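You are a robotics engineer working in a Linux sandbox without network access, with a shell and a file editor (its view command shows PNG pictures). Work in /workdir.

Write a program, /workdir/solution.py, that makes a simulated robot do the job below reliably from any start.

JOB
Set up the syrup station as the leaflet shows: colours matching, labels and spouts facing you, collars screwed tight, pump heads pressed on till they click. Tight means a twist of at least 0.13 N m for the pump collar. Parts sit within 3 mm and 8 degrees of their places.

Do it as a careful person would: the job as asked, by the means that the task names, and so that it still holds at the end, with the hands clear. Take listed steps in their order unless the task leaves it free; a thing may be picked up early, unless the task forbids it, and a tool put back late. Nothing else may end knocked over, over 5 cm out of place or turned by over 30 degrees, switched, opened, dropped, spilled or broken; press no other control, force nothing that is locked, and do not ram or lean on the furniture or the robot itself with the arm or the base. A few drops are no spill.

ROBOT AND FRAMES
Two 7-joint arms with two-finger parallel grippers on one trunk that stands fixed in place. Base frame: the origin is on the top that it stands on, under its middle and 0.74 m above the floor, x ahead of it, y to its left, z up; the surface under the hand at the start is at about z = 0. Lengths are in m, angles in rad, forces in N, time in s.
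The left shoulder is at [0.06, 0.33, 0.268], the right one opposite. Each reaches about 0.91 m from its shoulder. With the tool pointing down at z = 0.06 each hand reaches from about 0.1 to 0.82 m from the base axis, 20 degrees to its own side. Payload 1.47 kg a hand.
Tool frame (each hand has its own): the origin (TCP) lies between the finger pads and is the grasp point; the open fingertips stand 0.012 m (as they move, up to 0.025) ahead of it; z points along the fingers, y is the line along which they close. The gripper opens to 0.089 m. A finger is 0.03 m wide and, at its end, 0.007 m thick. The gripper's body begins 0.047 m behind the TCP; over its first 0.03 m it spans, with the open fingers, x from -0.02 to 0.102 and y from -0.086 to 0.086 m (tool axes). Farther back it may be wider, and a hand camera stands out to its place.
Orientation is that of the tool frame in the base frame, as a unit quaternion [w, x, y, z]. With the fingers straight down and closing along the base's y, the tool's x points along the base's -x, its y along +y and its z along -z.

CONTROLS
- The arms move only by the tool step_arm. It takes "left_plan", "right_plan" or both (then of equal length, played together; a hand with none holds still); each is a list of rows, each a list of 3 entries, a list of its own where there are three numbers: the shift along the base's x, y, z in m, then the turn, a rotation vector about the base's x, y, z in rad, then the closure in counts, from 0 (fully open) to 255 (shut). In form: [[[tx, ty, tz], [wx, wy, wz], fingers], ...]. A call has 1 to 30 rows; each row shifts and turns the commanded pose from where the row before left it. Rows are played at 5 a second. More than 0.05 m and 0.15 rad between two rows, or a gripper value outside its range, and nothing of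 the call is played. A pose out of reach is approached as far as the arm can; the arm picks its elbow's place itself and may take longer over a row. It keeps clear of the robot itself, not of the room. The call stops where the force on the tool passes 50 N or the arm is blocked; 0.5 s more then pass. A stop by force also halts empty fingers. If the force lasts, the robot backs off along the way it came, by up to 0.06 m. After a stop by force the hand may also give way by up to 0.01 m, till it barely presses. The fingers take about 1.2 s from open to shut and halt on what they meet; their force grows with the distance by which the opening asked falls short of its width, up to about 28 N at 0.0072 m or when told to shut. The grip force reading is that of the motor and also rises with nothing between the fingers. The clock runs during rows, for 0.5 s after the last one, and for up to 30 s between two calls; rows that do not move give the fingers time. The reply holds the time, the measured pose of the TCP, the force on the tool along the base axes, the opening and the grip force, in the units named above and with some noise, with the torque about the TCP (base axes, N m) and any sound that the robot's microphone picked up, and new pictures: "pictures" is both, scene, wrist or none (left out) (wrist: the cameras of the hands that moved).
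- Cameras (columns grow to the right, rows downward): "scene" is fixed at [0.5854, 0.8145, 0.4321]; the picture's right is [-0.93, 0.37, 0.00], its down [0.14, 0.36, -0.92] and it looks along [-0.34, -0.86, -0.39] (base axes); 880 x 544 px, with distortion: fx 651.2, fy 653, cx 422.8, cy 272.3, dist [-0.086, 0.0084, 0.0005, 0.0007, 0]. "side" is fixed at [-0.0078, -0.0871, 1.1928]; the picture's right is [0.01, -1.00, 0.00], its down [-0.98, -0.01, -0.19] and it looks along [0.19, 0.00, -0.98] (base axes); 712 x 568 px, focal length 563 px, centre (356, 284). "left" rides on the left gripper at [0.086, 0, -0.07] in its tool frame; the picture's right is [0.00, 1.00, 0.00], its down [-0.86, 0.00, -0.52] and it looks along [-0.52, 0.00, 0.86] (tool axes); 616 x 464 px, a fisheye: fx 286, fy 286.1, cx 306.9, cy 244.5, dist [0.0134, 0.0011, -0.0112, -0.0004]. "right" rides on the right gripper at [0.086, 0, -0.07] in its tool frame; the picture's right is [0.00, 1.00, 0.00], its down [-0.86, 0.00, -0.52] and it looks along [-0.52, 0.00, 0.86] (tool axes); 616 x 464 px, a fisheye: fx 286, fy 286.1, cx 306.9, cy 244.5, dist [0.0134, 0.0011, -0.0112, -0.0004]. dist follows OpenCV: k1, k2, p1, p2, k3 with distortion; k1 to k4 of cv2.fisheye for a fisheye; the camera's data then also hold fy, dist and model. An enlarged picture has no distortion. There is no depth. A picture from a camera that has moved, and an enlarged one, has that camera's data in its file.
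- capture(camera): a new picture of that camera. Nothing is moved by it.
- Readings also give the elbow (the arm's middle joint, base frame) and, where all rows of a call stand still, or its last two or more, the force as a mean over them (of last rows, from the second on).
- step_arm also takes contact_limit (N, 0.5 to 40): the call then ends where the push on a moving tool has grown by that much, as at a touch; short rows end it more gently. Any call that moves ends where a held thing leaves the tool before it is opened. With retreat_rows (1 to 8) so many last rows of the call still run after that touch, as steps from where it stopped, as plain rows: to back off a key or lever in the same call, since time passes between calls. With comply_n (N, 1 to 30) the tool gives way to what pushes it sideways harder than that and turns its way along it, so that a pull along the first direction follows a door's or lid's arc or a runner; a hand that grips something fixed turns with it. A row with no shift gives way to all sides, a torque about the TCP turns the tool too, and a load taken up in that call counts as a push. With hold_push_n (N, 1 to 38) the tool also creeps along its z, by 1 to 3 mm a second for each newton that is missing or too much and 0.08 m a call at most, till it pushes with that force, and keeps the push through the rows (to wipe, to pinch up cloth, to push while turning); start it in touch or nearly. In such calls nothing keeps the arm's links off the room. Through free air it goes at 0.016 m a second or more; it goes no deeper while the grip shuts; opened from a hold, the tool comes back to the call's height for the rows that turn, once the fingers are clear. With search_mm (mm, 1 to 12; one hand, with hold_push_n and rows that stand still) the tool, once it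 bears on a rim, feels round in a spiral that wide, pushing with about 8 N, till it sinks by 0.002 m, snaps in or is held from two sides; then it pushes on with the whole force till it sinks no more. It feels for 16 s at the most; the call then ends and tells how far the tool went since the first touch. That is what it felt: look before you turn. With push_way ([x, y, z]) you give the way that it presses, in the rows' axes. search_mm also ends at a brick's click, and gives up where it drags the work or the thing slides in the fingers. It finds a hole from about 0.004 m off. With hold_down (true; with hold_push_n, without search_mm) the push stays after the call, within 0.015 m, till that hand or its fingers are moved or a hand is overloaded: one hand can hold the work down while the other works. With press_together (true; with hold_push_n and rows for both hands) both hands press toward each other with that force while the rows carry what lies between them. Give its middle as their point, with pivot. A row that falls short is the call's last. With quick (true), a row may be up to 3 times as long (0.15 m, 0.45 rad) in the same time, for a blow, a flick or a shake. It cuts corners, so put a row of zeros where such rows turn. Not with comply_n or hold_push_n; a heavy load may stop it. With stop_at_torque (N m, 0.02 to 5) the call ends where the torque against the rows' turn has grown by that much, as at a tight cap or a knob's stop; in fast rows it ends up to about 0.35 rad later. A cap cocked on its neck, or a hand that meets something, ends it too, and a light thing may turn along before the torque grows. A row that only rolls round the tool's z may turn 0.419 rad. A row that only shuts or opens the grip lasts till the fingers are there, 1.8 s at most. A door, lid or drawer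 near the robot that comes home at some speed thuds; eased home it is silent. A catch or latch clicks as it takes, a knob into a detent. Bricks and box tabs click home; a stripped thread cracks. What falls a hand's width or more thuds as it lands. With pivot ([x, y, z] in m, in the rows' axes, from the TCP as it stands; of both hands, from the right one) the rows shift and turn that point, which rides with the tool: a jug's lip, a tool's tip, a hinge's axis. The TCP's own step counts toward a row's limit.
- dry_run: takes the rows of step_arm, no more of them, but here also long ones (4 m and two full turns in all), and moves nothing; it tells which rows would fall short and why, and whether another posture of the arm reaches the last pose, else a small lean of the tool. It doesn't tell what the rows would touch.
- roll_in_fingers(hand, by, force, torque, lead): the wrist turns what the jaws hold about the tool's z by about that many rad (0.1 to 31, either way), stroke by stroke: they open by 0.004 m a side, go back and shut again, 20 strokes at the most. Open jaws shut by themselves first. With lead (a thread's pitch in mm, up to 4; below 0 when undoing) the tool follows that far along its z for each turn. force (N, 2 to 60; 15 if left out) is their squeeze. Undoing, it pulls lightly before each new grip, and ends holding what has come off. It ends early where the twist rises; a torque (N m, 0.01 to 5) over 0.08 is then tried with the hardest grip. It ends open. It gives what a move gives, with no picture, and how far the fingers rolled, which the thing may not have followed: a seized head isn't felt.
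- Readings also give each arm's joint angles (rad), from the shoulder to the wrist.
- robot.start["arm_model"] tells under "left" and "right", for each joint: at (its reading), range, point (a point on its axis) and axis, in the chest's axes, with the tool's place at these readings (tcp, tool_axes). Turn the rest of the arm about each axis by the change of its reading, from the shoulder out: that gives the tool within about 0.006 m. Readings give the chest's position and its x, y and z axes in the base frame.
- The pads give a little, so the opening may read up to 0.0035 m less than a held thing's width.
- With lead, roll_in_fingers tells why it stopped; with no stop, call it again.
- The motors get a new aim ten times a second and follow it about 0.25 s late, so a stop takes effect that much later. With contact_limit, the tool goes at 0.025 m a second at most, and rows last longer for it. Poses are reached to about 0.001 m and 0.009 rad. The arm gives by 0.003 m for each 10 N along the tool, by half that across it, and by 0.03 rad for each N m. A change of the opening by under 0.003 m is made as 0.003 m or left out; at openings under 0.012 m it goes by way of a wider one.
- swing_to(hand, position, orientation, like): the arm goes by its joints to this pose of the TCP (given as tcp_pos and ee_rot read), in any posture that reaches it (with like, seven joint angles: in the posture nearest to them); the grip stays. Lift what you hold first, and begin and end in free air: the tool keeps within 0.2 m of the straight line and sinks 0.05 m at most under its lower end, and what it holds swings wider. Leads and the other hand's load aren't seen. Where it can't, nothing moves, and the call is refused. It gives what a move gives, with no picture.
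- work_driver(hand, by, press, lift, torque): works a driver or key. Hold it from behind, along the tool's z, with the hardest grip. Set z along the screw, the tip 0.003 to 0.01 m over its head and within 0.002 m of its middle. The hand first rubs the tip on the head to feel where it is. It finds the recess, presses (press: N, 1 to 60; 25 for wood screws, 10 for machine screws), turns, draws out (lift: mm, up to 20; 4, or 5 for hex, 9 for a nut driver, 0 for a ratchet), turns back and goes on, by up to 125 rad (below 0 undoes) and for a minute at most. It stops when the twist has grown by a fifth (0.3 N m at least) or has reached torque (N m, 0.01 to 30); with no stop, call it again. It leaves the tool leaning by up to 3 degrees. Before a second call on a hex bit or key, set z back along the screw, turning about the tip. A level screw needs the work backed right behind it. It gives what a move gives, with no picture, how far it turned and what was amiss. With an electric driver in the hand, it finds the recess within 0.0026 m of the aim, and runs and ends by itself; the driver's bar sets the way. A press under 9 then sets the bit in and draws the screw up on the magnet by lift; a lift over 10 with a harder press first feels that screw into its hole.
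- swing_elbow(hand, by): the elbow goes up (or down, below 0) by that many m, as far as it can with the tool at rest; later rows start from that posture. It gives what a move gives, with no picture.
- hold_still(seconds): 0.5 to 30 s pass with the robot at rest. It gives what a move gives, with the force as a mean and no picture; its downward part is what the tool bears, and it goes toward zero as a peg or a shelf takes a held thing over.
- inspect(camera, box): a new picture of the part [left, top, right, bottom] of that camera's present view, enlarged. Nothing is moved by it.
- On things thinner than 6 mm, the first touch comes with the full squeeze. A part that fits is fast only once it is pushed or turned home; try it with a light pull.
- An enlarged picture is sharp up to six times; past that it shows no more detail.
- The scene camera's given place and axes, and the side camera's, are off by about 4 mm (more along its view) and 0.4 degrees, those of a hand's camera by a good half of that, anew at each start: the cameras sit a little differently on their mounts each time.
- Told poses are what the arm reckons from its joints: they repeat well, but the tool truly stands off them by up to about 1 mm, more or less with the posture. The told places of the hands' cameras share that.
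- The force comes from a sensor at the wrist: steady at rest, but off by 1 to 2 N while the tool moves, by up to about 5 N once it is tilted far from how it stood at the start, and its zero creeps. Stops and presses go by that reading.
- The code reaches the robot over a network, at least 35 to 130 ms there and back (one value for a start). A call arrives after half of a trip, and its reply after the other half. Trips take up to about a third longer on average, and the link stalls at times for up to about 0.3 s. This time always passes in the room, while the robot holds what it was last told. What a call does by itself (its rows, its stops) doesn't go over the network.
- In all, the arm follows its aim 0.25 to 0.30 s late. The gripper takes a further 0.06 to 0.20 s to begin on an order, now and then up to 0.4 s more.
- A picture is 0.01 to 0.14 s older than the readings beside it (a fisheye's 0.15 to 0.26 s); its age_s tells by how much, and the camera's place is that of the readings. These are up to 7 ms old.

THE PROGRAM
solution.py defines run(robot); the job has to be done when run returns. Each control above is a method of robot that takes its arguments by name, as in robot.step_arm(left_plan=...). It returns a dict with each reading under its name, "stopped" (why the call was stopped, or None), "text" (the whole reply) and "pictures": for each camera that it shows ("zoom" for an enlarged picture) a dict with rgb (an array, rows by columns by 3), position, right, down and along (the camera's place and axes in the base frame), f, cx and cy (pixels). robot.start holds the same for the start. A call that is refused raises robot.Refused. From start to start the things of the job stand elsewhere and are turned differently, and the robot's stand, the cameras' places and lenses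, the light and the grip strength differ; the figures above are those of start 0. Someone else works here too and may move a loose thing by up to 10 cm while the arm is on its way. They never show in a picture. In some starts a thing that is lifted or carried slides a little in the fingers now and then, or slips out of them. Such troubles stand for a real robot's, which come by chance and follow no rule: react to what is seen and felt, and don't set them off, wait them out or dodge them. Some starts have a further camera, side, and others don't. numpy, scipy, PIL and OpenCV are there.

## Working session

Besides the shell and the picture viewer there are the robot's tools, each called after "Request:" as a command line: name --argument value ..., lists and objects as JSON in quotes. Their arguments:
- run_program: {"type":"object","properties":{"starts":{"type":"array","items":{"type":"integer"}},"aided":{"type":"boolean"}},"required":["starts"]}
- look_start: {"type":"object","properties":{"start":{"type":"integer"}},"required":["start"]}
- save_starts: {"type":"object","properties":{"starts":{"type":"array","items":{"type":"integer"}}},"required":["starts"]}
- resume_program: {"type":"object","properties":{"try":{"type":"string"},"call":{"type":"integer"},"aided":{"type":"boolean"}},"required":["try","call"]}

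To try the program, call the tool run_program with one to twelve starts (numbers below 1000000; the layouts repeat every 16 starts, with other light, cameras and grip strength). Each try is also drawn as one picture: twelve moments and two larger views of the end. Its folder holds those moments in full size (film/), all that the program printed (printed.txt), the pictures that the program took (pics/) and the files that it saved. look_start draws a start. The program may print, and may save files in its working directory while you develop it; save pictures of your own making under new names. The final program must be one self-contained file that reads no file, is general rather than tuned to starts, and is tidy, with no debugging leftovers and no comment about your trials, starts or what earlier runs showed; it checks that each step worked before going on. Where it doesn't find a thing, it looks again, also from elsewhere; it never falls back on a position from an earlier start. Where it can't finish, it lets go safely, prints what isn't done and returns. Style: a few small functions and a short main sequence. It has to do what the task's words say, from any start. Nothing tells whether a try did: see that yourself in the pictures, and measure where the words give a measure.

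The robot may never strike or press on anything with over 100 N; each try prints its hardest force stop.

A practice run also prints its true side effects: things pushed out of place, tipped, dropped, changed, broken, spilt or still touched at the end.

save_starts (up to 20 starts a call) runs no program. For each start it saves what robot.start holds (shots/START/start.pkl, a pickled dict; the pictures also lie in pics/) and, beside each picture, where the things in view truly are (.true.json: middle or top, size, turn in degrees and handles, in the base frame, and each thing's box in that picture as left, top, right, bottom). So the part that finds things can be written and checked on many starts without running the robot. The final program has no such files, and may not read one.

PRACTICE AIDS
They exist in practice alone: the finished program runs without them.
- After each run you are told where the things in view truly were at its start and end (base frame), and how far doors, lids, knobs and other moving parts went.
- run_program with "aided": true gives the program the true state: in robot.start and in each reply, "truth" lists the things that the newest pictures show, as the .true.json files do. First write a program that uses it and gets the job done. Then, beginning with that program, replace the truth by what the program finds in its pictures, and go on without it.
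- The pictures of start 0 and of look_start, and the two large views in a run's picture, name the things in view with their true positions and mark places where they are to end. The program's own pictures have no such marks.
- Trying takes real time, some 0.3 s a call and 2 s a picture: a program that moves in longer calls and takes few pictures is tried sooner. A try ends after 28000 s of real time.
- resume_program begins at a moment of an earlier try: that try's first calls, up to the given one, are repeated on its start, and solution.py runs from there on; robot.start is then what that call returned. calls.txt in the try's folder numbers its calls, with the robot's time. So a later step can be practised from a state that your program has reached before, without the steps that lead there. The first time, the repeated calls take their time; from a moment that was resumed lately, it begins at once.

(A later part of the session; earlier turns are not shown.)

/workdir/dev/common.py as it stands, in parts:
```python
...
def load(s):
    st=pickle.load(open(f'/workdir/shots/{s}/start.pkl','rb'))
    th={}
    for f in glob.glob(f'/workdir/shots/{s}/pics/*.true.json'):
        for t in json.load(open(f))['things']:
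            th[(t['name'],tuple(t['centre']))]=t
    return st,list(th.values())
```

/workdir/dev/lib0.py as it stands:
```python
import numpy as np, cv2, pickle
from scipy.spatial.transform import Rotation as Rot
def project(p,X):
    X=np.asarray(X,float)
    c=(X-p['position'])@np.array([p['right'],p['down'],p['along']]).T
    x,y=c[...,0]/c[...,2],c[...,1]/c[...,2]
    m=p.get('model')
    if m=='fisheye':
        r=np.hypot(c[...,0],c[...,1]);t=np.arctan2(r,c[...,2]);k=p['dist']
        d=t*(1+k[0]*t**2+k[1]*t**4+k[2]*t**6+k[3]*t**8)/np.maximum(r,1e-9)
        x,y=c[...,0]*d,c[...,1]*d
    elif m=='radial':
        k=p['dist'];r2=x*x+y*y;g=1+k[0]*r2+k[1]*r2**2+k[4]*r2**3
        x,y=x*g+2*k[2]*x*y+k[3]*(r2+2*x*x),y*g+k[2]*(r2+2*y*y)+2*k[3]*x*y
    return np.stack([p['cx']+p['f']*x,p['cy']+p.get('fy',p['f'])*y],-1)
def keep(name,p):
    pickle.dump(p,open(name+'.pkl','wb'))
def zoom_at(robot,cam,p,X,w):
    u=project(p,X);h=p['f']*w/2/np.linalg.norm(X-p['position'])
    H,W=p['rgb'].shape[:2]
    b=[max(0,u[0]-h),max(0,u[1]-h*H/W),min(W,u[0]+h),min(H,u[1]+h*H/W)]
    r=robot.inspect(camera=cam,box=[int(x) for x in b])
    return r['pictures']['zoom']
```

Request:
run_program --starts '[0,4]' --aided true

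```text
start 0: the program ran to its end; ended at 1 s after 15 calls; force stops 0; side effects: none; picture: runs/004_start0/film.png
truly, at the start (base frame, m): drip pan middle [0.102, 0.213, 0.008], turned -178.0 degrees; drip grate middle [0.319, 0.293, 0.01], turned -101.0 degrees; small grenadine bottle middle [0.553, 0.224, 0.061], turned 163.0 degrees; syrup pump middle [0.323, -0.265, 0.076], turned -90.0 degrees; small mint bottle middle [0.423, 0.206, 0.061], turned 90.0 degrees; syrup pump middle [0.323, -0.34, 0.076], turned -90.0 degrees; small lemon bottle middle [0.456, 0.392, 0.061], turned -92.0 degrees; syrup pump middle [0.323, -0.415, 0.076], turned -90.0 degrees; pump collar middle [0.18, -0.16, 0.009], turned -141.0 degrees; pump head middle [0.205, -0.531, 0.014], turned -93.0 degrees; pump collar middle [0.126, 0.101, 0.009], turned 134.0 degrees; pump head middle [0.092, -0.161, 0.014], turned 129.0 degrees; pump collar middle [0.083, -0.065, 0.009], turned -30.0 degrees; pump head middle [0.406, -0.298, 0.014], turned -115.0 degrees; syrup rack middle [0.312, -0.05, 0.021], turned -90.0 degrees; leaflet middle [0.586, -0.1, 0.133], turned -91.0 degrees
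truly, at the end (base frame, m): drip pan middle [0.102, 0.213, 0.008], turned -178.0 degrees; drip grate middle [0.319, 0.293, 0.01], turned -101.0 degrees; small grenadine bottle middle [0.553, 0.224, 0.061], turned 163.0 degrees; syrup pump middle [0.323, -0.265, 0.076], turned -90.0 degrees; small mint bottle middle [0.423, 0.206, 0.061], turned 90.0 degrees; syrup pump middle [0.323, -0.34, 0.076], turned -90.0 degrees; small lemon bottle middle [0.456, 0.392, 0.061], turned -92.0 degrees; syrup pump middle [0.323, -0.415, 0.076], turned -90.0 degrees; pump collar middle [0.18, -0.16, 0.009], turned -141.0 degrees; pump head middle [0.205, -0.531, 0.014], turned -93.0 degrees; pump collar middle [0.126, 0.101, 0.009], turned 134.0 degrees; pump head middle [0.092, -0.161, 0.014], turned 129.0 degrees; pump collar middle [0.083, -0.065, 0.009], turned -30.0 degrees; pump head middle [0.406, -0.298, 0.014], turned -115.0 degrees; syrup rack middle [0.312, -0.05, 0.021], turned -90.0 degrees; leaflet middle [0.586, -0.1, 0.133], turned -91.0 degrees
[{'name': 'drip pan', 'centre': [0.102, 0.213, 0.008], 'size': [0.24, 0.052, 0.016], 'yaw': -178.0, 'tilt': 0, 'foot_top_z': [0.0, 0.016]}, {'name': 'drip grate', 'centre': [0.319, 0.293, 0.01], 'size': [0.232, 0.044, 0.02], 'yaw': -101.0, 'tilt': 0, 'foot_top_z': [0.0, 0.02]}]

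start 4: the program ran to its end; ended at 2 s after 16 calls; force stops 0; side effects: none; picture: runs/004_start4/film.png
truly, at the start (base frame, m): drip pan middle [0.164, 0.232, 0.008], turned 94.0 degrees; drip grate middle [0.352, 0.275, 0.01], turned 57.0 degrees; small grenadine bottle middle [0.226, 0.442, 0.061], turned -153.0 degrees; syrup pump middle [0.327, -0.322, 0.076], turned -95.0 degrees; small mint bottle middle [0.442, 0.1, 0.061], turned -4.0 degrees; syrup pump middle [0.32, -0.397, 0.076], turned -95.0 degrees; small lemon bottle middle [0.043, 0.178, 0.061], turned -106.0 degrees; syrup pump middle [0.313, -0.471, 0.076], turned -95.0 degrees; pump collar middle [0.432, -0.054, 0.009], turned -127.0 degrees; pump head middle [0.489, -0.179, 0.014], turned 169.0 degrees; pump collar middle [0.192, -0.179, 0.009], turned 16.0 degrees; pump head middle [0.44, -0.355, 0.014], turned 2.0 degrees; pump collar middle [0.11, -0.113, 0.009], turned 132.0 degrees; pump head middle [0.22, -0.236, 0.014], turned -109.0 degrees; pump stand middle [0.255, -0.391, 0.05], turned -95.0 degrees; syrup rack middle [0.312, -0.05, 0.021], turned -90.0 degrees
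truly, at the end (base frame, m): drip pan middle [0.164, 0.232, 0.008], turned 94.0 degrees; drip grate middle [0.352, 0.275, 0.01], turned 57.0 degrees; small grenadine bottle middle [0.226, 0.442, 0.061], turned -153.0 degrees; syrup pump middle [0.327, -0.322, 0.076], turned -95.0 degrees; small mint bottle middle [0.442, 0.1, 0.061], turned -4.0 degrees; syrup pump middle [0.32, -0.397, 0.076], turned -95.0 degrees; small lemon bottle middle [0.043, 0.178, 0.061], turned -106.0 degrees; syrup pump middle [0.313, -0.471, 0.076], turned -95.0 degrees; pump collar middle [0.432, -0.054, 0.009], turned -127.0 degrees; pump head middle [0.489, -0.179, 0.014], turned 169.0 degrees; pump collar middle [0.192, -0.179, 0.009], turned 16.0 degrees; pump head middle [0.44, -0.355, 0.014], turned 2.0 degrees; pump collar middle [0.11, -0.113, 0.009], turned 132.0 degrees; pump head middle [0.22, -0.236, 0.014], turned -109.0 degrees; pump stand middle [0.255, -0.391, 0.05], turned -95.0 degrees; syrup rack middle [0.312, -0.05, 0.021], turned -90.0 degrees
[{'name': 'drip pan', 'centre': [0.164, 0.232, 0.008], 'size': [0.24, 0.052, 0.016], 'yaw': 94.0, 'tilt': 0, 'foot_top_z': [0.0, 0.016]}, {'name': 'drip grate', 'centre': [0.352, 0.275, 0.01], 'size': [0.232, 0.044, 0.02], 'yaw': 57.0, 'tilt': 0, 'foot_top_z': [0.0, 0.02]}]
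```

```bash
cd /workdir; cat > dev/viz.py <<'E'
from lib0 import *
import glob
def L(f): return pickle.load(open(f,'rb'))
def plane(p,o,ux,uy,w,h,res,grid=0.01,gain=1.0,label=True):
    """resample picture on the plane o+a*ux+b*uy, a in w=(lo,hi), b in h=(lo,hi); b up"""
    a=np.arange(w[0],w[1],res);b=np.arange(h[1],h[0],-res)
    A,B=np.meshgrid(a,b)
    X=np.array(o)+A[...,None]*np.array(ux)+B[...,None]*np.array(uy)
    u=project(p,X).astype(np.float32)
    im=cv2.remap(p['rgb'][:,:,::-1],u[...,0],u[...,1],cv2.INTER_CUBIC)
    im=np.clip(255*(im/255.*gain)**0.7,0,255).astype(np.uint8)
    if grid:
        for k in range(int(np.ceil(w[0]/grid)),int(w[1]/grid)+1):
            x=int(round((k*grid-w[0])/res));ov=im.copy();cv2.line(ov,(x,0),(x,im.shape[0]),(255,255,0),1);im=cv2.addWeighted(im,.75,ov,.25,0)
            cv2.putText(im,str(int(round(k*grid*1000))),(x+1,12),0,.36,(0,255,255),1)
        for k in range(int(np.ceil(h[0]/grid)),int(h[1]/grid)+1):
            y=int(round((h[1]-k*grid)/res));ov=im.copy();cv2.line(ov,(0,y),(im.shape[1],y),(255,255,0),1);im=cv2.addWeighted(im,.75,ov,.25,0)
            cv2.putText(im,str(int(round(k*grid*1000))),(0,y-1),0,.36,(0,255,255),1)
    return im
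def facing(p,X):
    d=np.array(X)-p['position'];d[2]=0;d/=np.linalg.norm(d)
    return np.array([d[1],-d[0],0])
def mosaic(ims,cols,size=None):
    if size: ims=[cv2.resize(i,size,interpolation=cv2.INTER_AREA) for i in ims]
    H=max(i.shape[0] for i in ims);W=max(i.shape[1] for i in ims)
    ims=[np.pad(i,((0,H-i.shape[0]),(0,W-i.shape[1]),(0,0))) for i in ims]
    while len(ims)%cols: ims.append(np.zeros_like(ims[0]))
    return np.vstack([np.hstack(ims[i:i+cols]) for i in range(0,len(ims),cols)])
def bright(p,g=0.7): return np.clip(255*(p['rgb'][:,:,::-1]/255.)**g,0,255).astype(np.uint8)
E
cd dev; ls ../runs/004_start0/*.pkl ../runs/004_start4/*.pkl | xargs -n1 basename | tr '\n' ' '; python3 -c "
from viz import *
f=['0/drip_pan_0','0/drip_grate_1','0/small_grenadine_bottle_2','0/pump_collar_10','0/pump_head_13','4/syrup_pump_7','4/pump_head_13','4/pump_head_11','4/syrup_rack_15']
cv2.imwrite('t.png',mosaic([bright(L('../runs/004_start'+x+'_scene.pkl')) for x in f],3,(640,396)))"
```

```text
drip_grate_1_scene.pkl drip_pan_0_scene.pkl pump_collar_10_scene.pkl pump_collar_12_scene.pkl pump_collar_8_scene.pkl pump_head_11_scene.pkl pump_head_13_scene.pkl pump_head_9_scene.pkl small_grenadine_bottle_2_scene.pkl small_lemon_bottle_6_scene.pkl small_mint_bottle_4_scene.pkl syrup_pump_3_scene.pkl syrup_pump_5_scene.pkl syrup_pump_7_scene.pkl syrup_rack_14_scene.pkl drip_grate_1_scene.pkl drip_pan_0_scene.pkl pump_collar_10_scene.pkl pump_collar_12_scene.pkl pump_collar_8_scene.pkl pump_head_11_scene.pkl pump_head_13_scene.pkl pump_head_9_scene.pkl pump_stand_14_scene.pkl small_grenadine_bottle_2_scene.pkl small_lemon_bottle_6_scene.pkl small_mint_bottle_4_scene.pkl syrup_pump_3_scene.pkl syrup_pump_5_scene.pkl syrup_pump_7_scene.pkl syrup_rack_15_scene.pkl 
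```

View /workdir/dev/t.png

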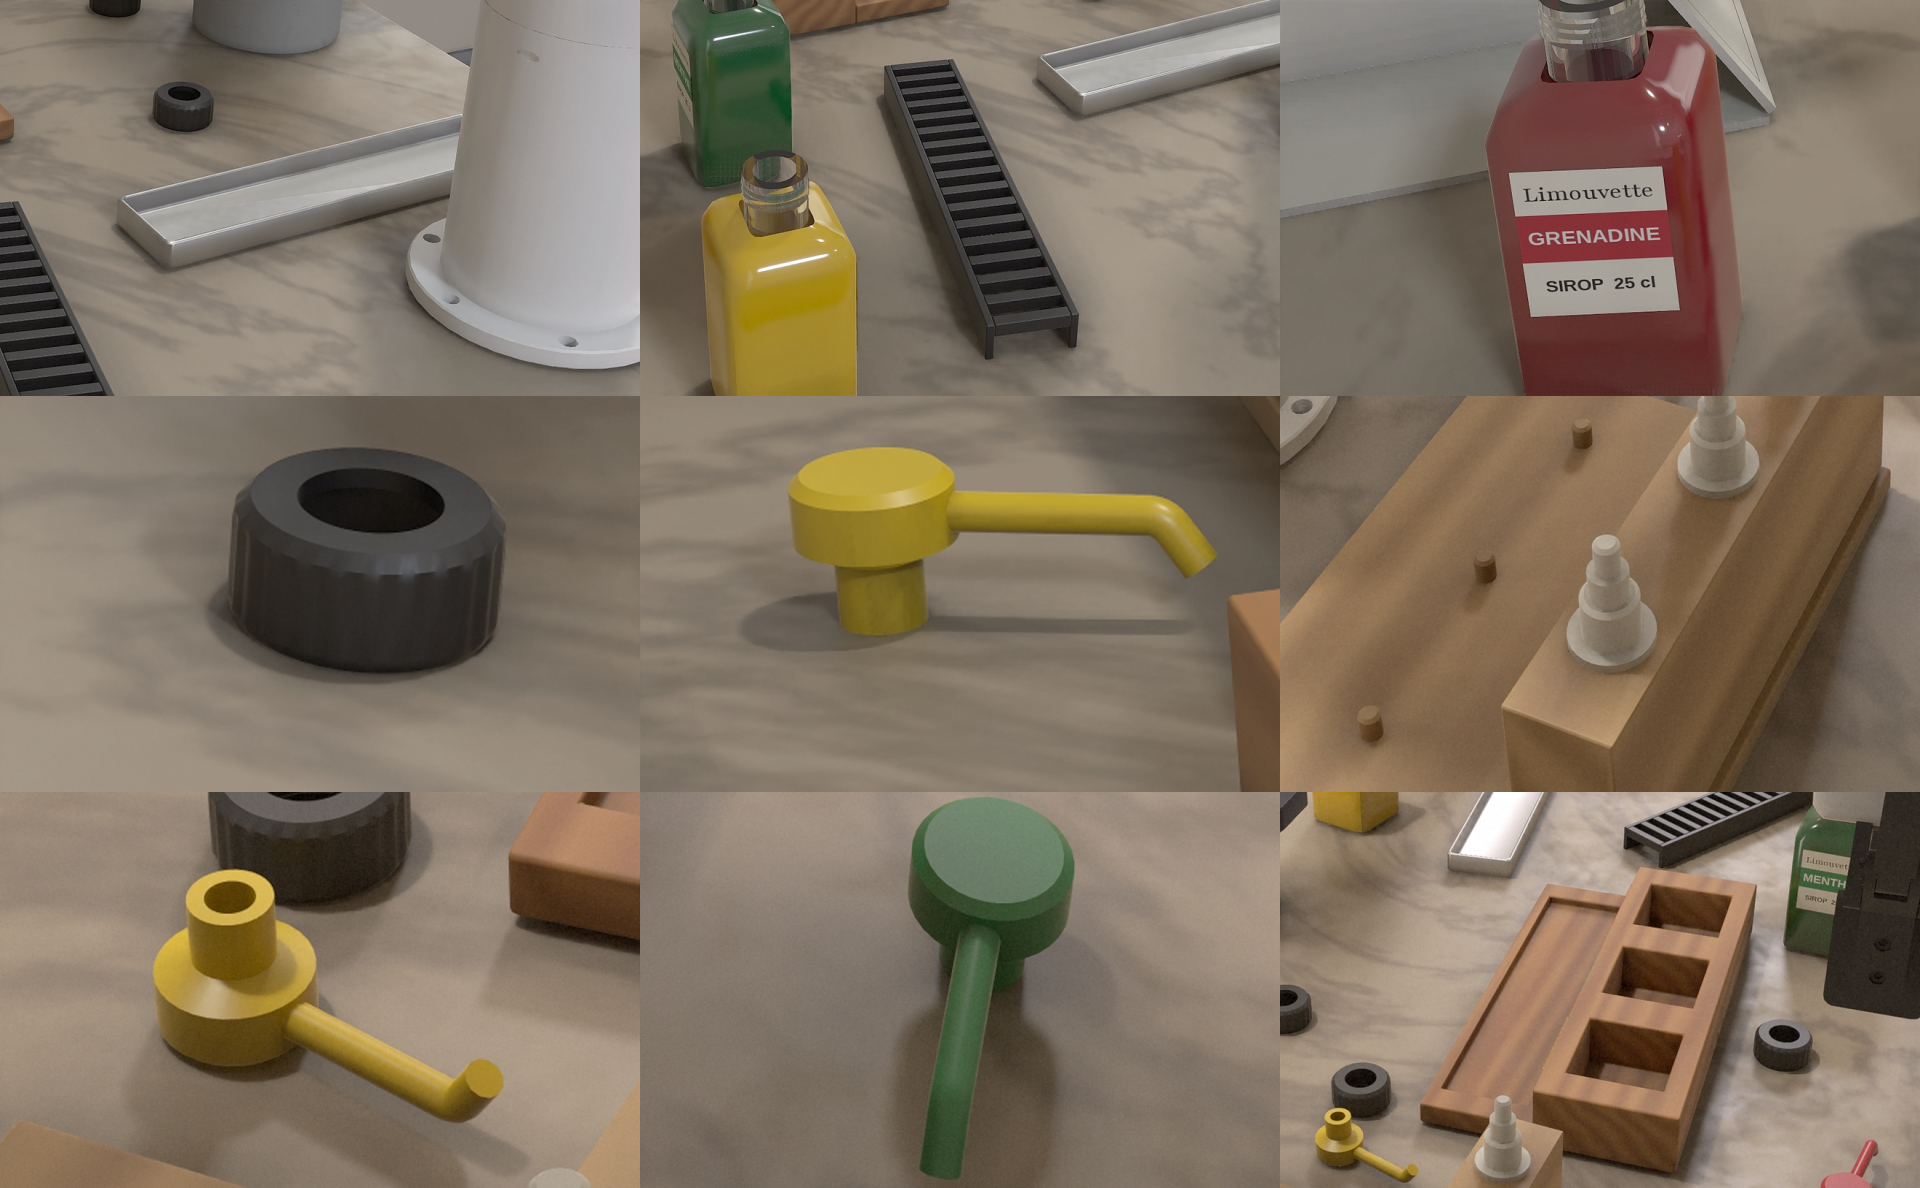

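```bash
cd /workdir; cat > dev/lib1.py <<'E'
def quat(q): return Rot.from_quat(np.roll(q,-1))
def down(yaw,pitch=0.):
    """tool down; tool -x (the way the camera looks) along yaw; pitch>0 turns the fingers toward -x"""
    return Rot.from_euler('z',yaw)*Rot.from_euler('y',np.pi-pitch)
class Arm:
    def __init__(s,robot,side):
        s.robot,s.side,s.grip=robot,side,0
        s.take(robot.start)
    def take(s,r):
        s.r=r;s.pos=np.array(r[s.side+'_tcp_pos']);s.rot=quat(r[s.side+'_ee_rot']);s.q=np.array(r[s.side+'_joint angles'])
        s.width=r[s.side+'_gripper_width'];s.force=np.array(r[s.side+'_contact_force']);return r
    def rows(s,pos,rot,step=0.045,turn=0.14):
        d=np.array(pos)-s.pos;w=(rot*s.rot.inv()).as_rotvec()
        n=max(1,int(np.ceil(max(np.linalg.norm(d)/step,np.linalg.norm(w)/turn))))
        return [[(d/n).tolist(),(w/n).tolist(),s.grip]]*n
    def play(s,rows,**k):
        for i in range(0,len(rows),30):
            r=s.take(s.robot.step_arm(**{s.side+'_plan':rows[i:i+30]},**k))
            if r['stopped']: print('STOP',r['stopped']);break
        return r
    def go(s,pos=None,rot=None,step=0.045,**k):
        pos=s.pos if pos is None else pos;rot=s.rot if rot is None else rot
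        r=s.play(s.rows(pos,rot,step),**k)
        e=np.linalg.norm(s.pos-pos);a=(s.rot*rot.inv()).magnitude()
        print('go',s.side,np.round(pos,4),'err %.1f mm %.3f rad'%(e*1e3,a),s.q,s.force)
        return r
    def jaws(s,width,**k):
        s.grip=int(np.clip(round(255*(1-width/0.0888)),0,255))
        r=s.play([[[0,0,0],[0,0,0],s.grip]],**k);print('jaws',s.grip,s.width,r[s.side+'_grip_force']);return r
    def shot(s): return s.robot.capture(camera=s.side)['pictures'][s.side]
def short(r): return '\n'.join(l for l in r['text'].split('\n') if not l.startswith(('left_','right_','chest','time')))
E
cat dev/lib0.py dev/lib1.py > solution.py; cat >> solution.py <<'E'
def run(robot):
    Lh,Rh=Arm(robot,'left'),Arm(robot,'right')
    for tgt in ([0.06,0.18,0.02],[-0.02,0.1,0.02],[0.2,0.3,0.02],[0.9,0.3,0.02],[0.3,-0.3,0.02]):
        d=np.array(tgt)-Lh.pos
        r=robot.dry_run(left_plan=[[[d[0],d[1],0],[0,0,0],0],[[0,0,d[2]],[0,0,0],0]])
        print(tgt,{k:v for k,v in r.items() if k!='text' and not k.startswith(('left_','right_','chest'))},short(r))
    r=robot.dry_run(left_plan=[[[0,0,0],[0,0,3.],0],[[0,0,0],[0,0,3.],0]]);print(short(r))
    r=robot.dry_run(left_plan=[[[0,0,0],[0,0,-3.],0],[[0,0,0],[0,0,-3.],0]]);print(short(r))
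    n=0
    for pos,yaw,pitch in [([0.33,-0.05,0.25],0,-0.5),([0.33,-0.05,0.2],0,0),([0.312,0.0,0.2],-1.57,0),([0.312,-0.1,0.2],1.57,0),([0.2,-0.05,0.15],0,0.5)]:
        r=Lh.go(pos,down(yaw,pitch));print(short(r))
        r=Lh.go(pos,down(yaw,pitch))
        p=Lh.shot();keep(f'rack{n}',p)
        keep(f'rackz{n}',zoom_at(robot,'left',p,np.array([0.312,-0.05,0.02]),0.33));n+=1
    for g in (0,50,100,150,200,230,255):
        Lh.grip=g;Lh.play([[[0,0,0],[0,0,0],g]]);print(g,Lh.width,Lh.r['left_grip_force'],Lh.r['time']);keep(f'grip{g}',Lh.shot())
E
```

```text
(no output)
```

Request:
run_program --starts '[0]'

```text
start 0: the program ran to its end; ended at 26 s after 41 calls; force stops 0; side effects: none; picture: runs/005_start0/film.png
truly, at the start (base frame, m): drip pan middle [0.102, 0.213, 0.008], turned -178.0 degrees; drip grate middle [0.319, 0.293, 0.01], turned -101.0 degrees; small grenadine bottle middle [0.553, 0.224, 0.061], turned 163.0 degrees; syrup pump middle [0.323, -0.265, 0.076], turned -90.0 degrees; small mint bottle middle [0.423, 0.206, 0.061], turned 90.0 degrees; syrup pump middle [0.323, -0.34, 0.076], turned -90.0 degrees; small lemon bottle middle [0.456, 0.392, 0.061], turned -92.0 degrees; syrup pump middle [0.323, -0.415, 0.076], turned -90.0 degrees; pump collar middle [0.18, -0.16, 0.009], turned -141.0 degrees; pump head middle [0.205, -0.531, 0.014], turned -93.0 degrees; pump collar middle [0.126, 0.101, 0.009], turned 134.0 degrees; pump head middle [0.092, -0.161, 0.014], turned 129.0 degrees; pump collar middle [0.083, -0.065, 0.009], turned -30.0 degrees; pump head middle [0.406, -0.298, 0.014], turned -115.0 degrees; syrup rack middle [0.312, -0.05, 0.021], turned -90.0 degrees; leaflet middle [0.586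, -0.1, 0.133], turned -91.0 degrees
truly, at the end (base frame, m): drip pan middle [0.102, 0.213, 0.008], turned -178.0 degrees; drip grate middle [0.319, 0.293, 0.01], turned -101.0 degrees; small grenadine bottle middle [0.553, 0.224, 0.061], turned 163.0 degrees; syrup pump middle [0.323, -0.265, 0.076], turned -90.0 degrees; small mint bottle middle [0.423, 0.206, 0.061], turned 90.0 degrees; syrup pump middle [0.323, -0.34, 0.076], turned -90.0 degrees; small lemon bottle middle [0.456, 0.392, 0.061], turned -92.0 degrees; syrup pump middle [0.323, -0.415, 0.076], turned -90.0 degrees; pump collar middle [0.18, -0.16, 0.009], turned -141.0 degrees; pump head middle [0.205, -0.531, 0.014], turned -93.0 degrees; pump collar middle [0.126, 0.101, 0.009], turned 134.0 degrees; pump head middle [0.092, -0.161, 0.014], turned 129.0 degrees; pump collar middle [0.083, -0.065, 0.009], turned -30.0 degrees; pump head middle [0.406, -0.298, 0.014], turned -115.0 degrees; syrup rack middle [0.312, -0.05, 0.021], turned -90.0 degrees; pump stand middle [0.258, -0.34, 0.05], turned -90.0 degrees
ast pose from here)', 'pictures': {}} left hand would fall short: row 1, 2 (row 1: the arm is stretched; short by 0.223 m and 0.0 rad; no clear posture reaches the last pose from here)
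[0.3, -0.3, 0.02] {'stopped': None, 'left hand would fall short': 'row 1, 2 (row 1: the arm is stretched; short by 0.031 m and 0.0 rad; another posture of the arm reaches the last pose)', 'pictures': {}} left hand would fall short: row 1, 2 (row 1: the arm is stretched; short by 0.031 m and 0.0 rad; another posture of the arm reaches the last pose)
every row is in reach
left hand would fall short: row 1, 2 (row 1: joint 1, 7 at its end (1 is at the shoulder); short by 0.001 m and 1.326 rad; another posture of the arm reaches the last pose)
go left [ 0.33 -0.05  0.25] err 0.5 mm 0.003 rad [ 0.618  0.255  0.18   1.672  0.307  1.58  -2.396] [0.2 0.3 0.1]
left joints allow a turn about the tool's z of: [0.698, -5.585]
go left [ 0.33 -0.05  0.25] err 0.5 mm 0.004 rad [ 0.618  0.251  0.178  1.674  0.307  1.578 -2.398] [0.1 0.2 0.1]
go left [ 0.33 -0.05  0.2 ] err 1.3 mm 0.009 rad [ 0.724  0.023  0.227  2.1   -0.005  1.028 -2.182] [-0.1  0.  -0.2]
left joints allow a turn about the tool's z of: [0.873, -5.236]
go left [ 0.33 -0.05  0.2 ] err 0.9 mm 0.005 rad [ 0.728  0.019  0.23   2.101 -0.012  1.019 -2.176] [-0.1  0.2  0.1]
go left [0.312 0.    0.2  ] err 0.5 mm 0.007 rad [-0.557  1.14   1.909  2.194 -1.03   1.567 -3.004] [ 0.1  0.  -0.1]
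left joints allow a turn about the tool's z of: [0.175, -6.283]
go left [0.312 0.    0.2  ] err 0.4 mm 0.010 rad [-0.546  1.133  1.904  2.183 -1.021  1.576 -3.004] [ 0.   0.1 -0.1]
go left [ 0.312 -0.1    0.2  ] err 91.4 mm 2.866 rad [-0.042  1.953  2.332  2.112 -1.545  2.405 -3.06 ] [ 0.  -0.1  0.1]
left hand out of reach, approached as far as the arm can: row 3 (row 3: joint 7 at its end (1 is at the shoulder); short by 0.004 m and 0.122 rad)
left joints allow a turn about the tool's z of: [0.0, -6.109]
go left [ 0.312 -0.1    0.2  ] err 91.3 mm 2.866 rad [-0.04   1.951  2.33   2.11  -1.545  2.405 -3.058] [-0.1  0.   0. ]
go left [ 0.2  -0.05  0.15] err 0.9 mm 0.006 rad [ 0.066  1.511  1.922  2.384 -1.618  2.149 -0.785] [ 0.1 -0.1 -0.1]
left joints allow a turn about the tool's z of: [2.269, -3.84]
go left [ 0.2  -0.05  0.15] err 0.8 mm 0.006 rad [ 0.058  1.515  1.925  2.391 -1.623  2.143 -0.787] [ 0.  -0.1  0.1]
0 0.0888 0.0 18.3
50 0.072 0.0 19.6
100 0.054 0.1 21.2
150 0.0369 0.1 22.5
200 0.0189 0.1 23.8
230 0.0081 0.1 24.8
255 0.0 22.2 26.2
```

```bash
cd /workdir/dev; head -5 ../runs/005_start0/printed.txt | cut -c1-330; head -20 ../runs/005_start0/calls.txt | cut -c1-200; python3 -c "
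from viz import *
f=['rack0','rackz0','rackz1','rackz2','rack4','rackz4','grip0','grip150','grip255']
cv2.imwrite('t.png',mosaic([bright(L('../runs/005_start0/'+x+'.pkl')) for x in f],3))"
```

```text
[0.06, 0.18, 0.02] {'stopped': None, 'left hand would fall short': "row 2 (row 2: the arm would meet the robot's body; short by 0.196 m and 0.0 rad; no clear posture reaches the last pose from here; it does with the tool turned by [0.192, 0.192, 0.0] rad about the base axes)", 'pictures': {}} left hand would fall short: row 2 (r
[-0.02, 0.1, 0.02] {'stopped': None, 'left hand would fall short': "row 2 (row 2: the arm would meet the robot's body; short by 0.169 m and 0.0 rad; no clear posture reaches the last pose from here)", 'pictures': {}} left hand would fall short: row 2 (row 2: the arm would meet the robot's body; short by 0.169 m and 0.0 rad; no c
[0.2, 0.3, 0.02] {'stopped': None, 'left hand would fall short': "row 2 (row 2: the arm would meet the robot's body; short by 0.227 m and 0.0 rad; no clear posture reaches the last pose from here; it does with the tool turned by [0.0, 0.524, 0.0] rad about the base axes)", 'pictures': {}} left hand would fall short: row 2 (row 2
[0.9, 0.3, 0.02] {'stopped': None, 'left hand would fall short': 'row 1, 2 (row 1: the arm is stretched; short by 0.223 m and 0.0 rad; no clear posture reaches the last pose from here)', 'pictures': {}} left hand would fall short: row 1, 2 (row 1: the arm is stretched; short by 0.223 m and 0.0 rad; no clear posture reaches the l
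[0.3, -0.3, 0.02] {'stopped': None, 'left hand would fall short': 'row 1, 2 (row 1: the arm is stretched; short by 0.031 m and 0.0 rad; another posture of the arm reaches the last pose)', 'pictures': {}} left hand would fall short: row 1, 2 (row 1: the arm is stretched; short by 0.031 m and 0.0 rad; another posture of the arm re
1 0.1 s dry_run
2 0.1 s dry_run
3 0.2 s dry_run
4 0.2 s dry_run
5 0.3 s dry_run
6 0.3 s dry_run
7 0.4 s dry_run
8 1.9 s step_arm
9 2.7 s step_arm
10 2.8 s capture
11 2.9 s inspect
12 4.3 s step_arm
13 5.1 s step_arm
14 5.1 s capture
15 5.2 s inspect
16 10.0 s step_arm
17 10.8 s step_arm
18 10.9 s capture
19 10.9 s inspect
20 12.2 s step_arm
```

View /workdir/dev/t.png

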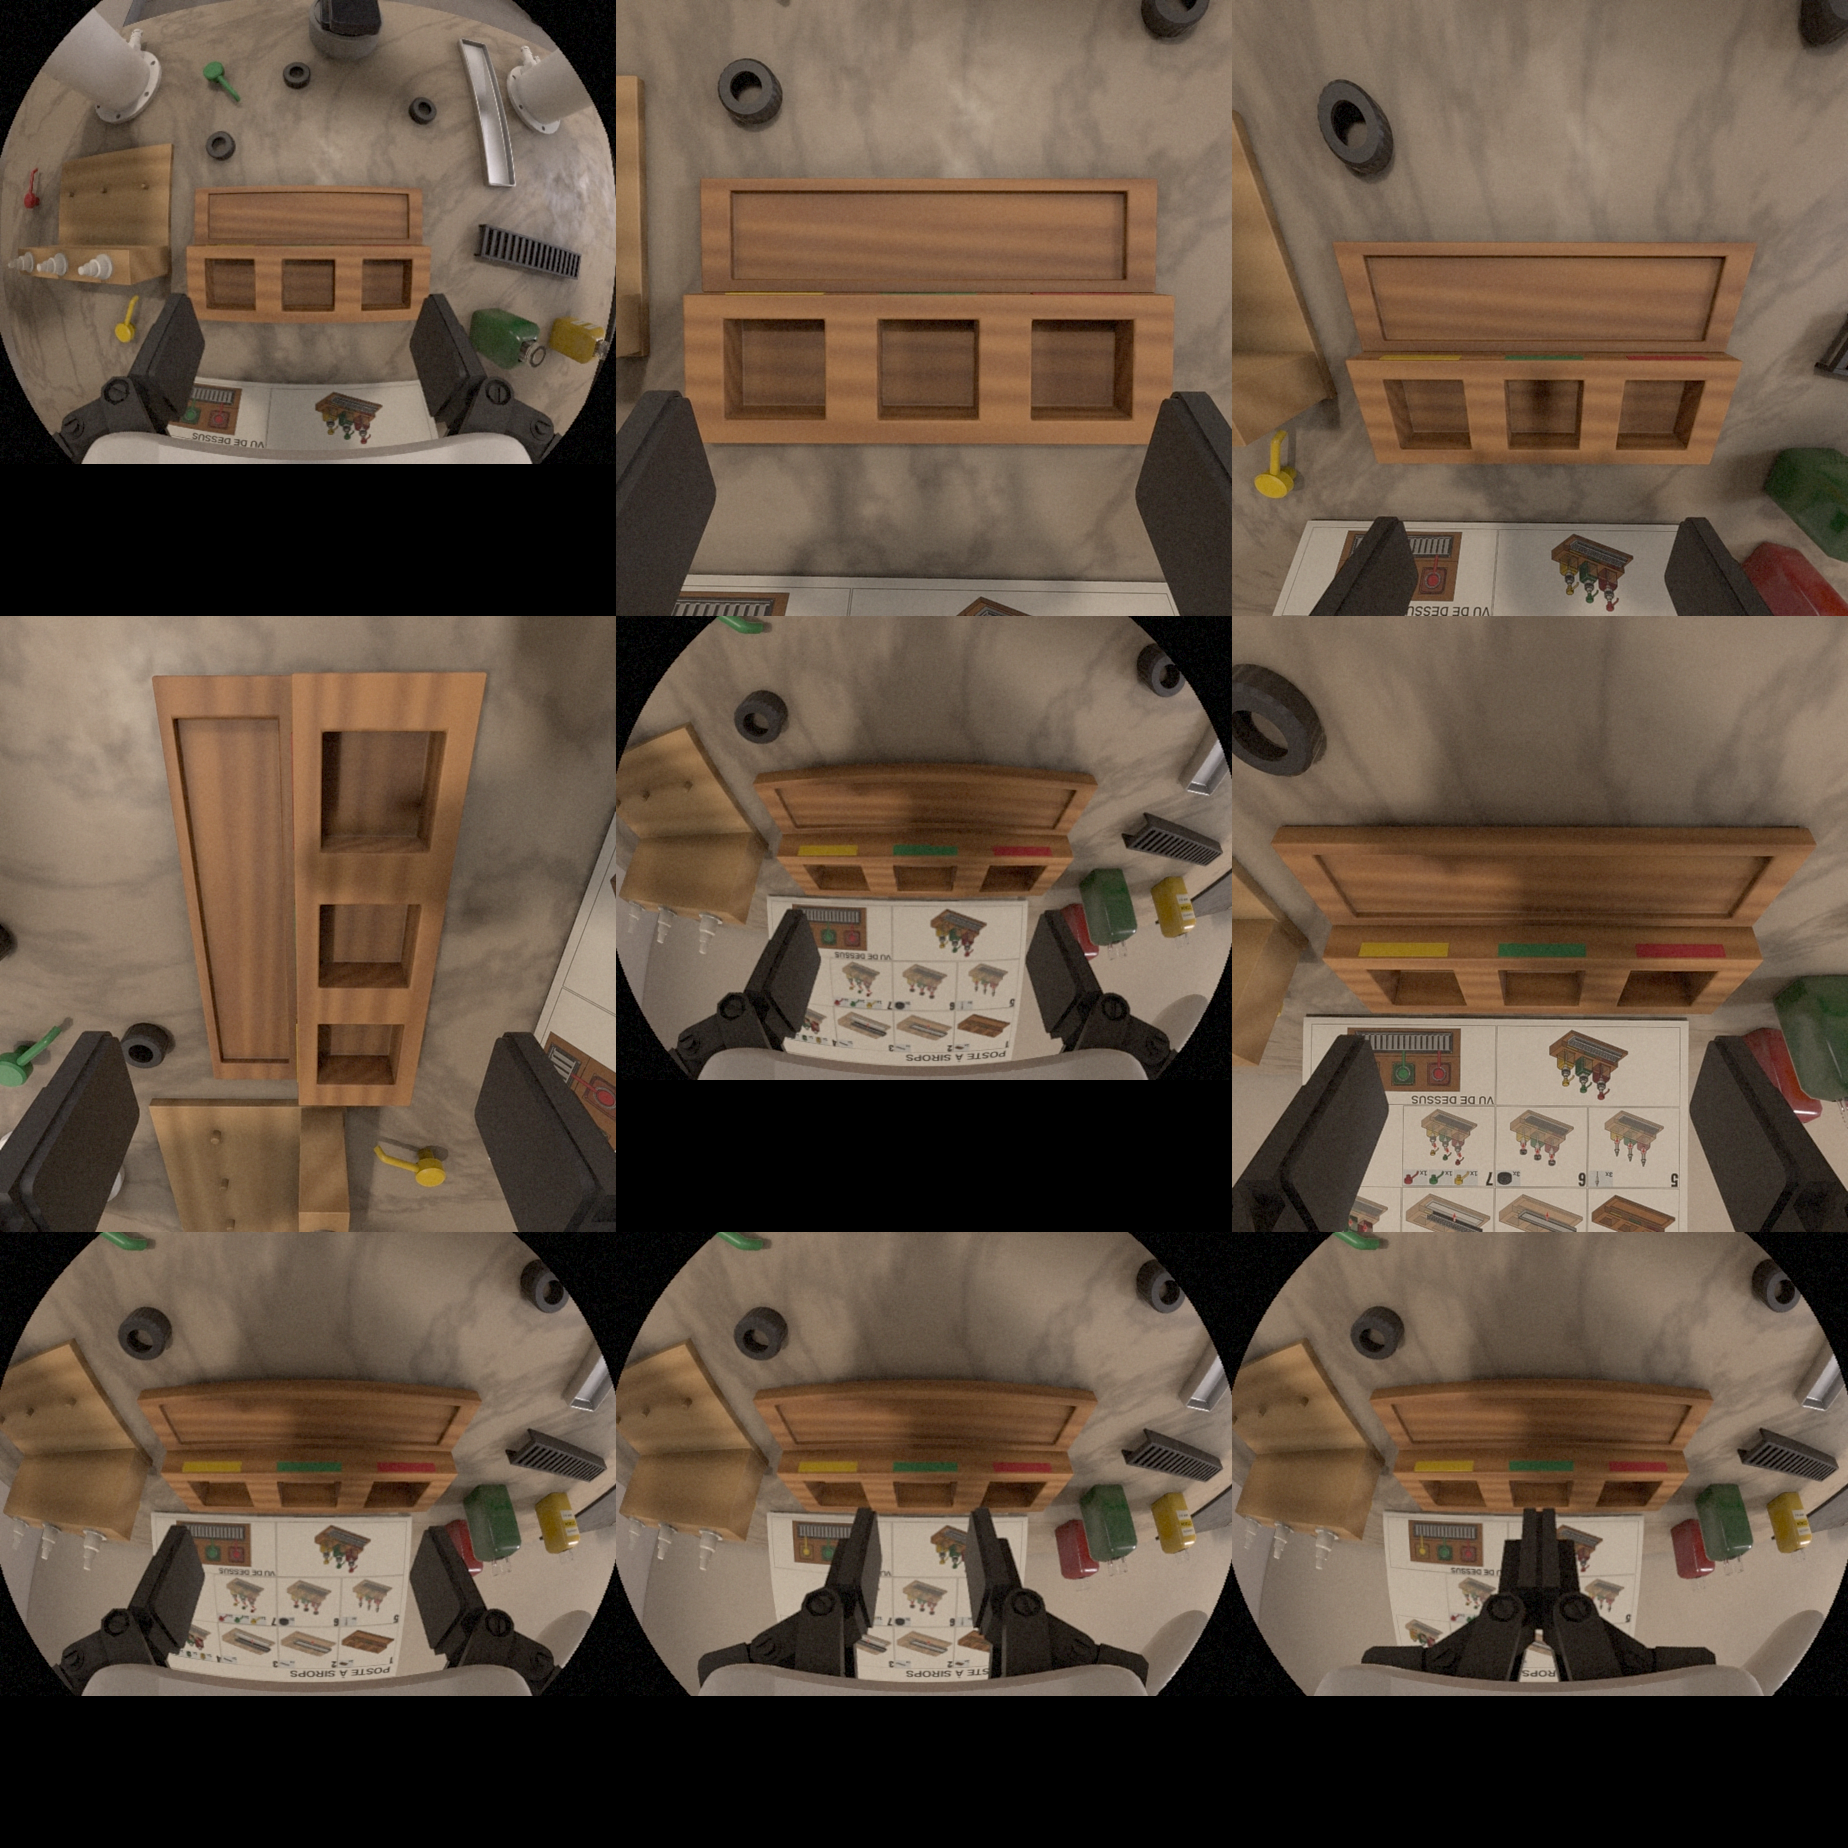

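```bash
cd /workdir
cd dev; cat > fitrack.py <<'E'
from viz import *
from scipy.optimize import least_squares
from scipy.ndimage import map_coordinates, gaussian_filter
pics=[L(f'../runs/005_start0/rackz{i}.pkl') for i in (0,1,2,4)]
def corr(p,m):
    R=np.array([p['right'],p['down'],p['along']]);q=dict(p)
    q['position']=p['position']+m[:3]@R;R2=Rot.from_rotvec(m[3:]).as_matrix().T@R
    q['right'],q['down'],q['along']=R2;return q
def seg(a,b,n=24): t=np.linspace(.08,.92,n)[:,None];return np.array(a)*(1-t)+np.array(b)*t,np.tile(np.subtract(b,a),(n,1))
def rect(x0,x1,y0,y1,z): return [seg([x0,y0,z],[x0,y1,z]),seg([x1,y0,z],[x1,y1,z]),seg([x0,y0,z],[x1,y0,z]),seg([x0,y1,z],[x1,y1,z])]
names='step shelf pc pw pitch r0 r1 rl'.split();d0=np.array([-0.004,0.016,0.039,0.03,0.09,-0.07,-0.012,0.122])
def model(d):
    step,shelf,pc,pw,pitch,r0,r1,rl=d
    s=rect(step,0.078,-.14,.14,.042)
    for k in(-1,0,1): s+=rect(pc-pw,pc+pw,k*pitch-pw,k*pitch+pw,.042)
    s+=rect(r0,r1,-rl,rl,shelf)
    a=rect(-0.078,step,-.14,.14,shelf);s+=[a[0],a[2],a[3]]
    return np.vstack([x[0] for x in s])+[.312,-.05,0],np.vstack([x[1] for x in s])
x=np.r_[np.zeros(6),d0]
fs=[gaussian_filter(np.log(p['rgb'].astype(float)+10),(1,1,0)) for p in pics]
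for reach in (12,8,5,3,2,2):
    obs=[]
    for p,f in zip(pics,fs):
        P,T=model(x[6:]);q=corr(p,x[:6]);u=project(q,P);t=project(q,P+1e-4*T)-u;n=np.c_[-t[:,1],t[:,0]];n/=np.linalg.norm(n,axis=1)[:,None]
        s=np.arange(-reach-.5,reach+.6,.25);c=u[:,None]+s[None,:,None]*n[:,None]
        v=np.stack([map_coordinates(f[...,k],[c[...,1]-.5,c[...,0]-.5],order=1,mode='nearest') for k in range(3)],-1)
        g=np.linalg.norm(v[:,4:]-v[:,:-4],axis=2);k=g.argmax(1);obs.append((u+s[2:-2][k][:,None]*n,n,g.max(1)>0.04))
    def res(x):
        P,_=model(x[6:]);return np.concatenate([(((project(corr(p,x[:6]),P)-h)*n).sum(1))[ok] for p,(h,n,ok) in zip(pics,obs)])
    r=least_squares(res,x,loss='cauchy',f_scale=max(.5,reach/4),x_scale=1e-3);x=r.x
    print(np.round(x[:6]*1e3,2),dict(zip(names,np.round(x[6:]*1e3,1).tolist())),np.median(abs(r.fun)))
ims=[]
for p in pics:
    im=bright(p).copy()
    for u in project(corr(p,x[:6]),model(x[6:])[0]): im[int(u[1])%616,int(u[0])%616]=(255,255,0)
    ims.append(im[130:500] )
cv2.imwrite('t.png',mosaic(ims,2))
E
python3 fitrack.py
```

```text
[ 0.22  0.82  4.32  2.85 -6.33 -2.29] {'step': -8.2, 'shelf': 15.8, 'pc': 34.9, 'pw': 29.1, 'pitch': 88.1, 'r0': -70.9, 'r1': -8.1, 'rl': 122.1} 0.7282269418659736
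[ 0.31  0.9   4.54  2.75 -6.58 -2.33] {'step': -8.3, 'shelf': 16.0, 'pc': 35.0, 'pw': 29.1, 'pitch': 88.0, 'r0': -70.7, 'r1': -7.9, 'rl': 121.9} 0.6328438631196776
[ 0.31  1.05  4.46  3.24 -6.56 -2.28] {'step': -8.3, 'shelf': 16.3, 'pc': 35.0, 'pw': 29.1, 'pitch': 88.1, 'r0': -70.7, 'r1': -8.6, 'rl': 121.8} 0.6696580810076707
[ 0.21  0.82  4.39  2.69 -6.26 -2.14] {'step': -8.3, 'shelf': 16.3, 'pc': 34.9, 'pw': 29.1, 'pitch': 88.1, 'r0': -70.7, 'r1': -8.9, 'rl': 121.7} 0.6188842221100335
[-0.03  0.47  4.32  2.02 -5.58 -2.09] {'step': -8.4, 'shelf': 16.2, 'pc': 34.7, 'pw': 29.1, 'pitch': 88.0, 'r0': -70.9, 'r1': -9.1, 'rl': 121.6} 0.5842393802887406
[-0.01  0.55  4.32  2.33 -5.64 -2.14] {'step': -8.4, 'shelf': 16.3, 'pc': 34.7, 'pw': 29.1, 'pitch': 88.0, 'r0': -70.9, 'r1': -9.2, 'rl': 121.6} 0.5239720547097674
```

View /workdir/dev/t.png

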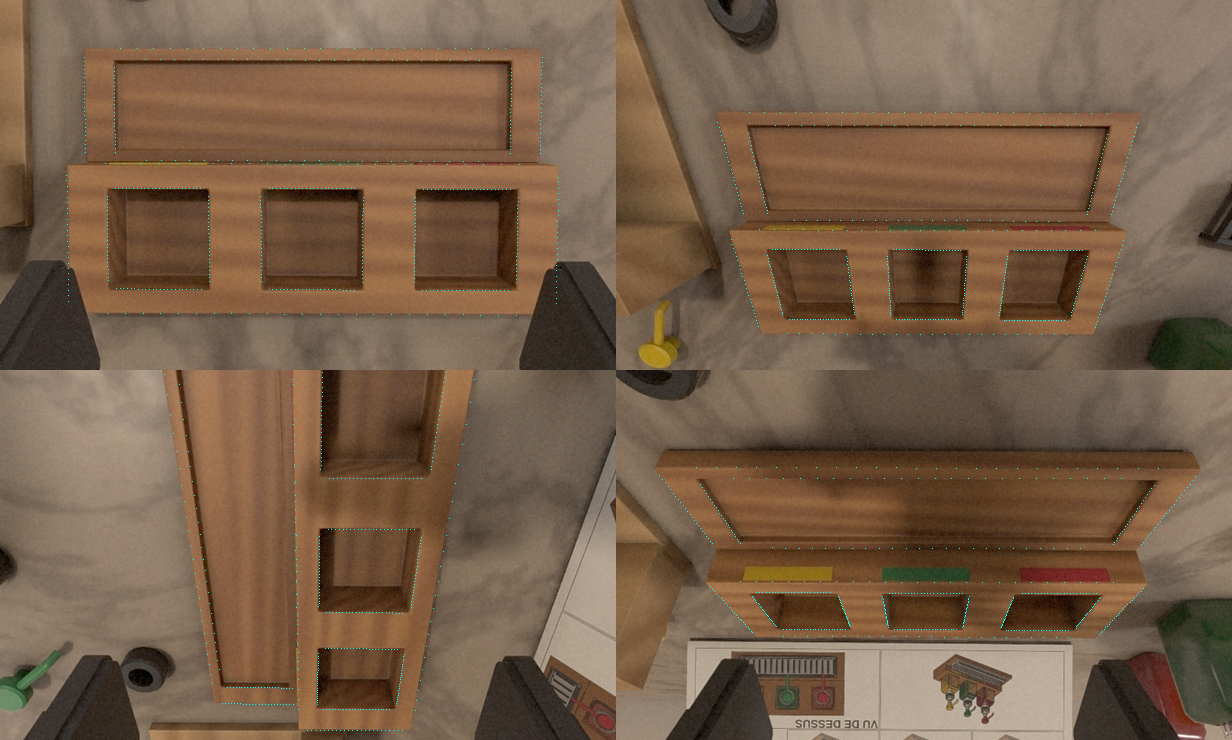

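```bash
cd /workdir
cat dev/lib0.py dev/lib1.py > solution.py; cat >> solution.py <<'E'
def run(robot):
    Lh,Rh=Arm(robot,'left'),Arm(robot,'right')
    sc=robot.start['pictures']['scene']
    Rh.go([0.42,-0.1,0.3]);Rh.go([0.42,-0.13,0.3],down(2.14))
    Rh.go([0.42,-0.13,0.33],down(2.14))
    def sz(n,X,w): keep(n,zoom_at(robot,'scene',sc,np.array(X),w))
    Rh.go([0.46,-0.15,0.3],down(2.09))
    for w in (0.0888,0.052,0.028,0.008):
        Rh.jaws(w);sz(f'front{int(w*1000)}',Rh.pos+[0,0,0.01],0.2)
    print(Rh.pos)
    Rh.jaws(0.0888)
    Rh.go([0.46,-0.15,0.22],down(2.09+1.57));sz('side',Rh.pos+[0,0,0.04],0.35)
    print(Rh.pos)
    sz('mast',[0,0,0.1],0.45)
    # pump, seen nearly level
    Rh.go([0.42,-0.2,0.25],down(2.6));Rh.go([0.38,-0.16,0.16],down(2.6,0.4))
    p=Rh.shot();keep('pump_f',p);keep('pump',zoom_at(robot,'right',p,np.array([0.323,-0.115,0.115]),0.07))
    Rh.go([0.42,-0.05,0.25],down(1.57));Rh.go([0.442,0.08,0.06],down(1.57))
    p=Rh.shot();keep('head',zoom_at(robot,'right',p,np.array([0.442,0.108,0.014]),0.1))
    Rh.go([0.463,0.21,0.06],down(1.57))
    p=Rh.shot();keep('collar',zoom_at(robot,'right',p,np.array([0.463,0.233,0.009]),0.06))
    Rh.go([0.45,0.3,0.16],down(1.57,0.3))
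    p=Rh.shot();keep('bottle',zoom_at(robot,'right',p,np.array([0.455,0.407,0.07]),0.16));keep('neck',zoom_at(robot,'right',p,np.array([0.455,0.407,0.11]),0.07))
E
```

```text
(no output)
```

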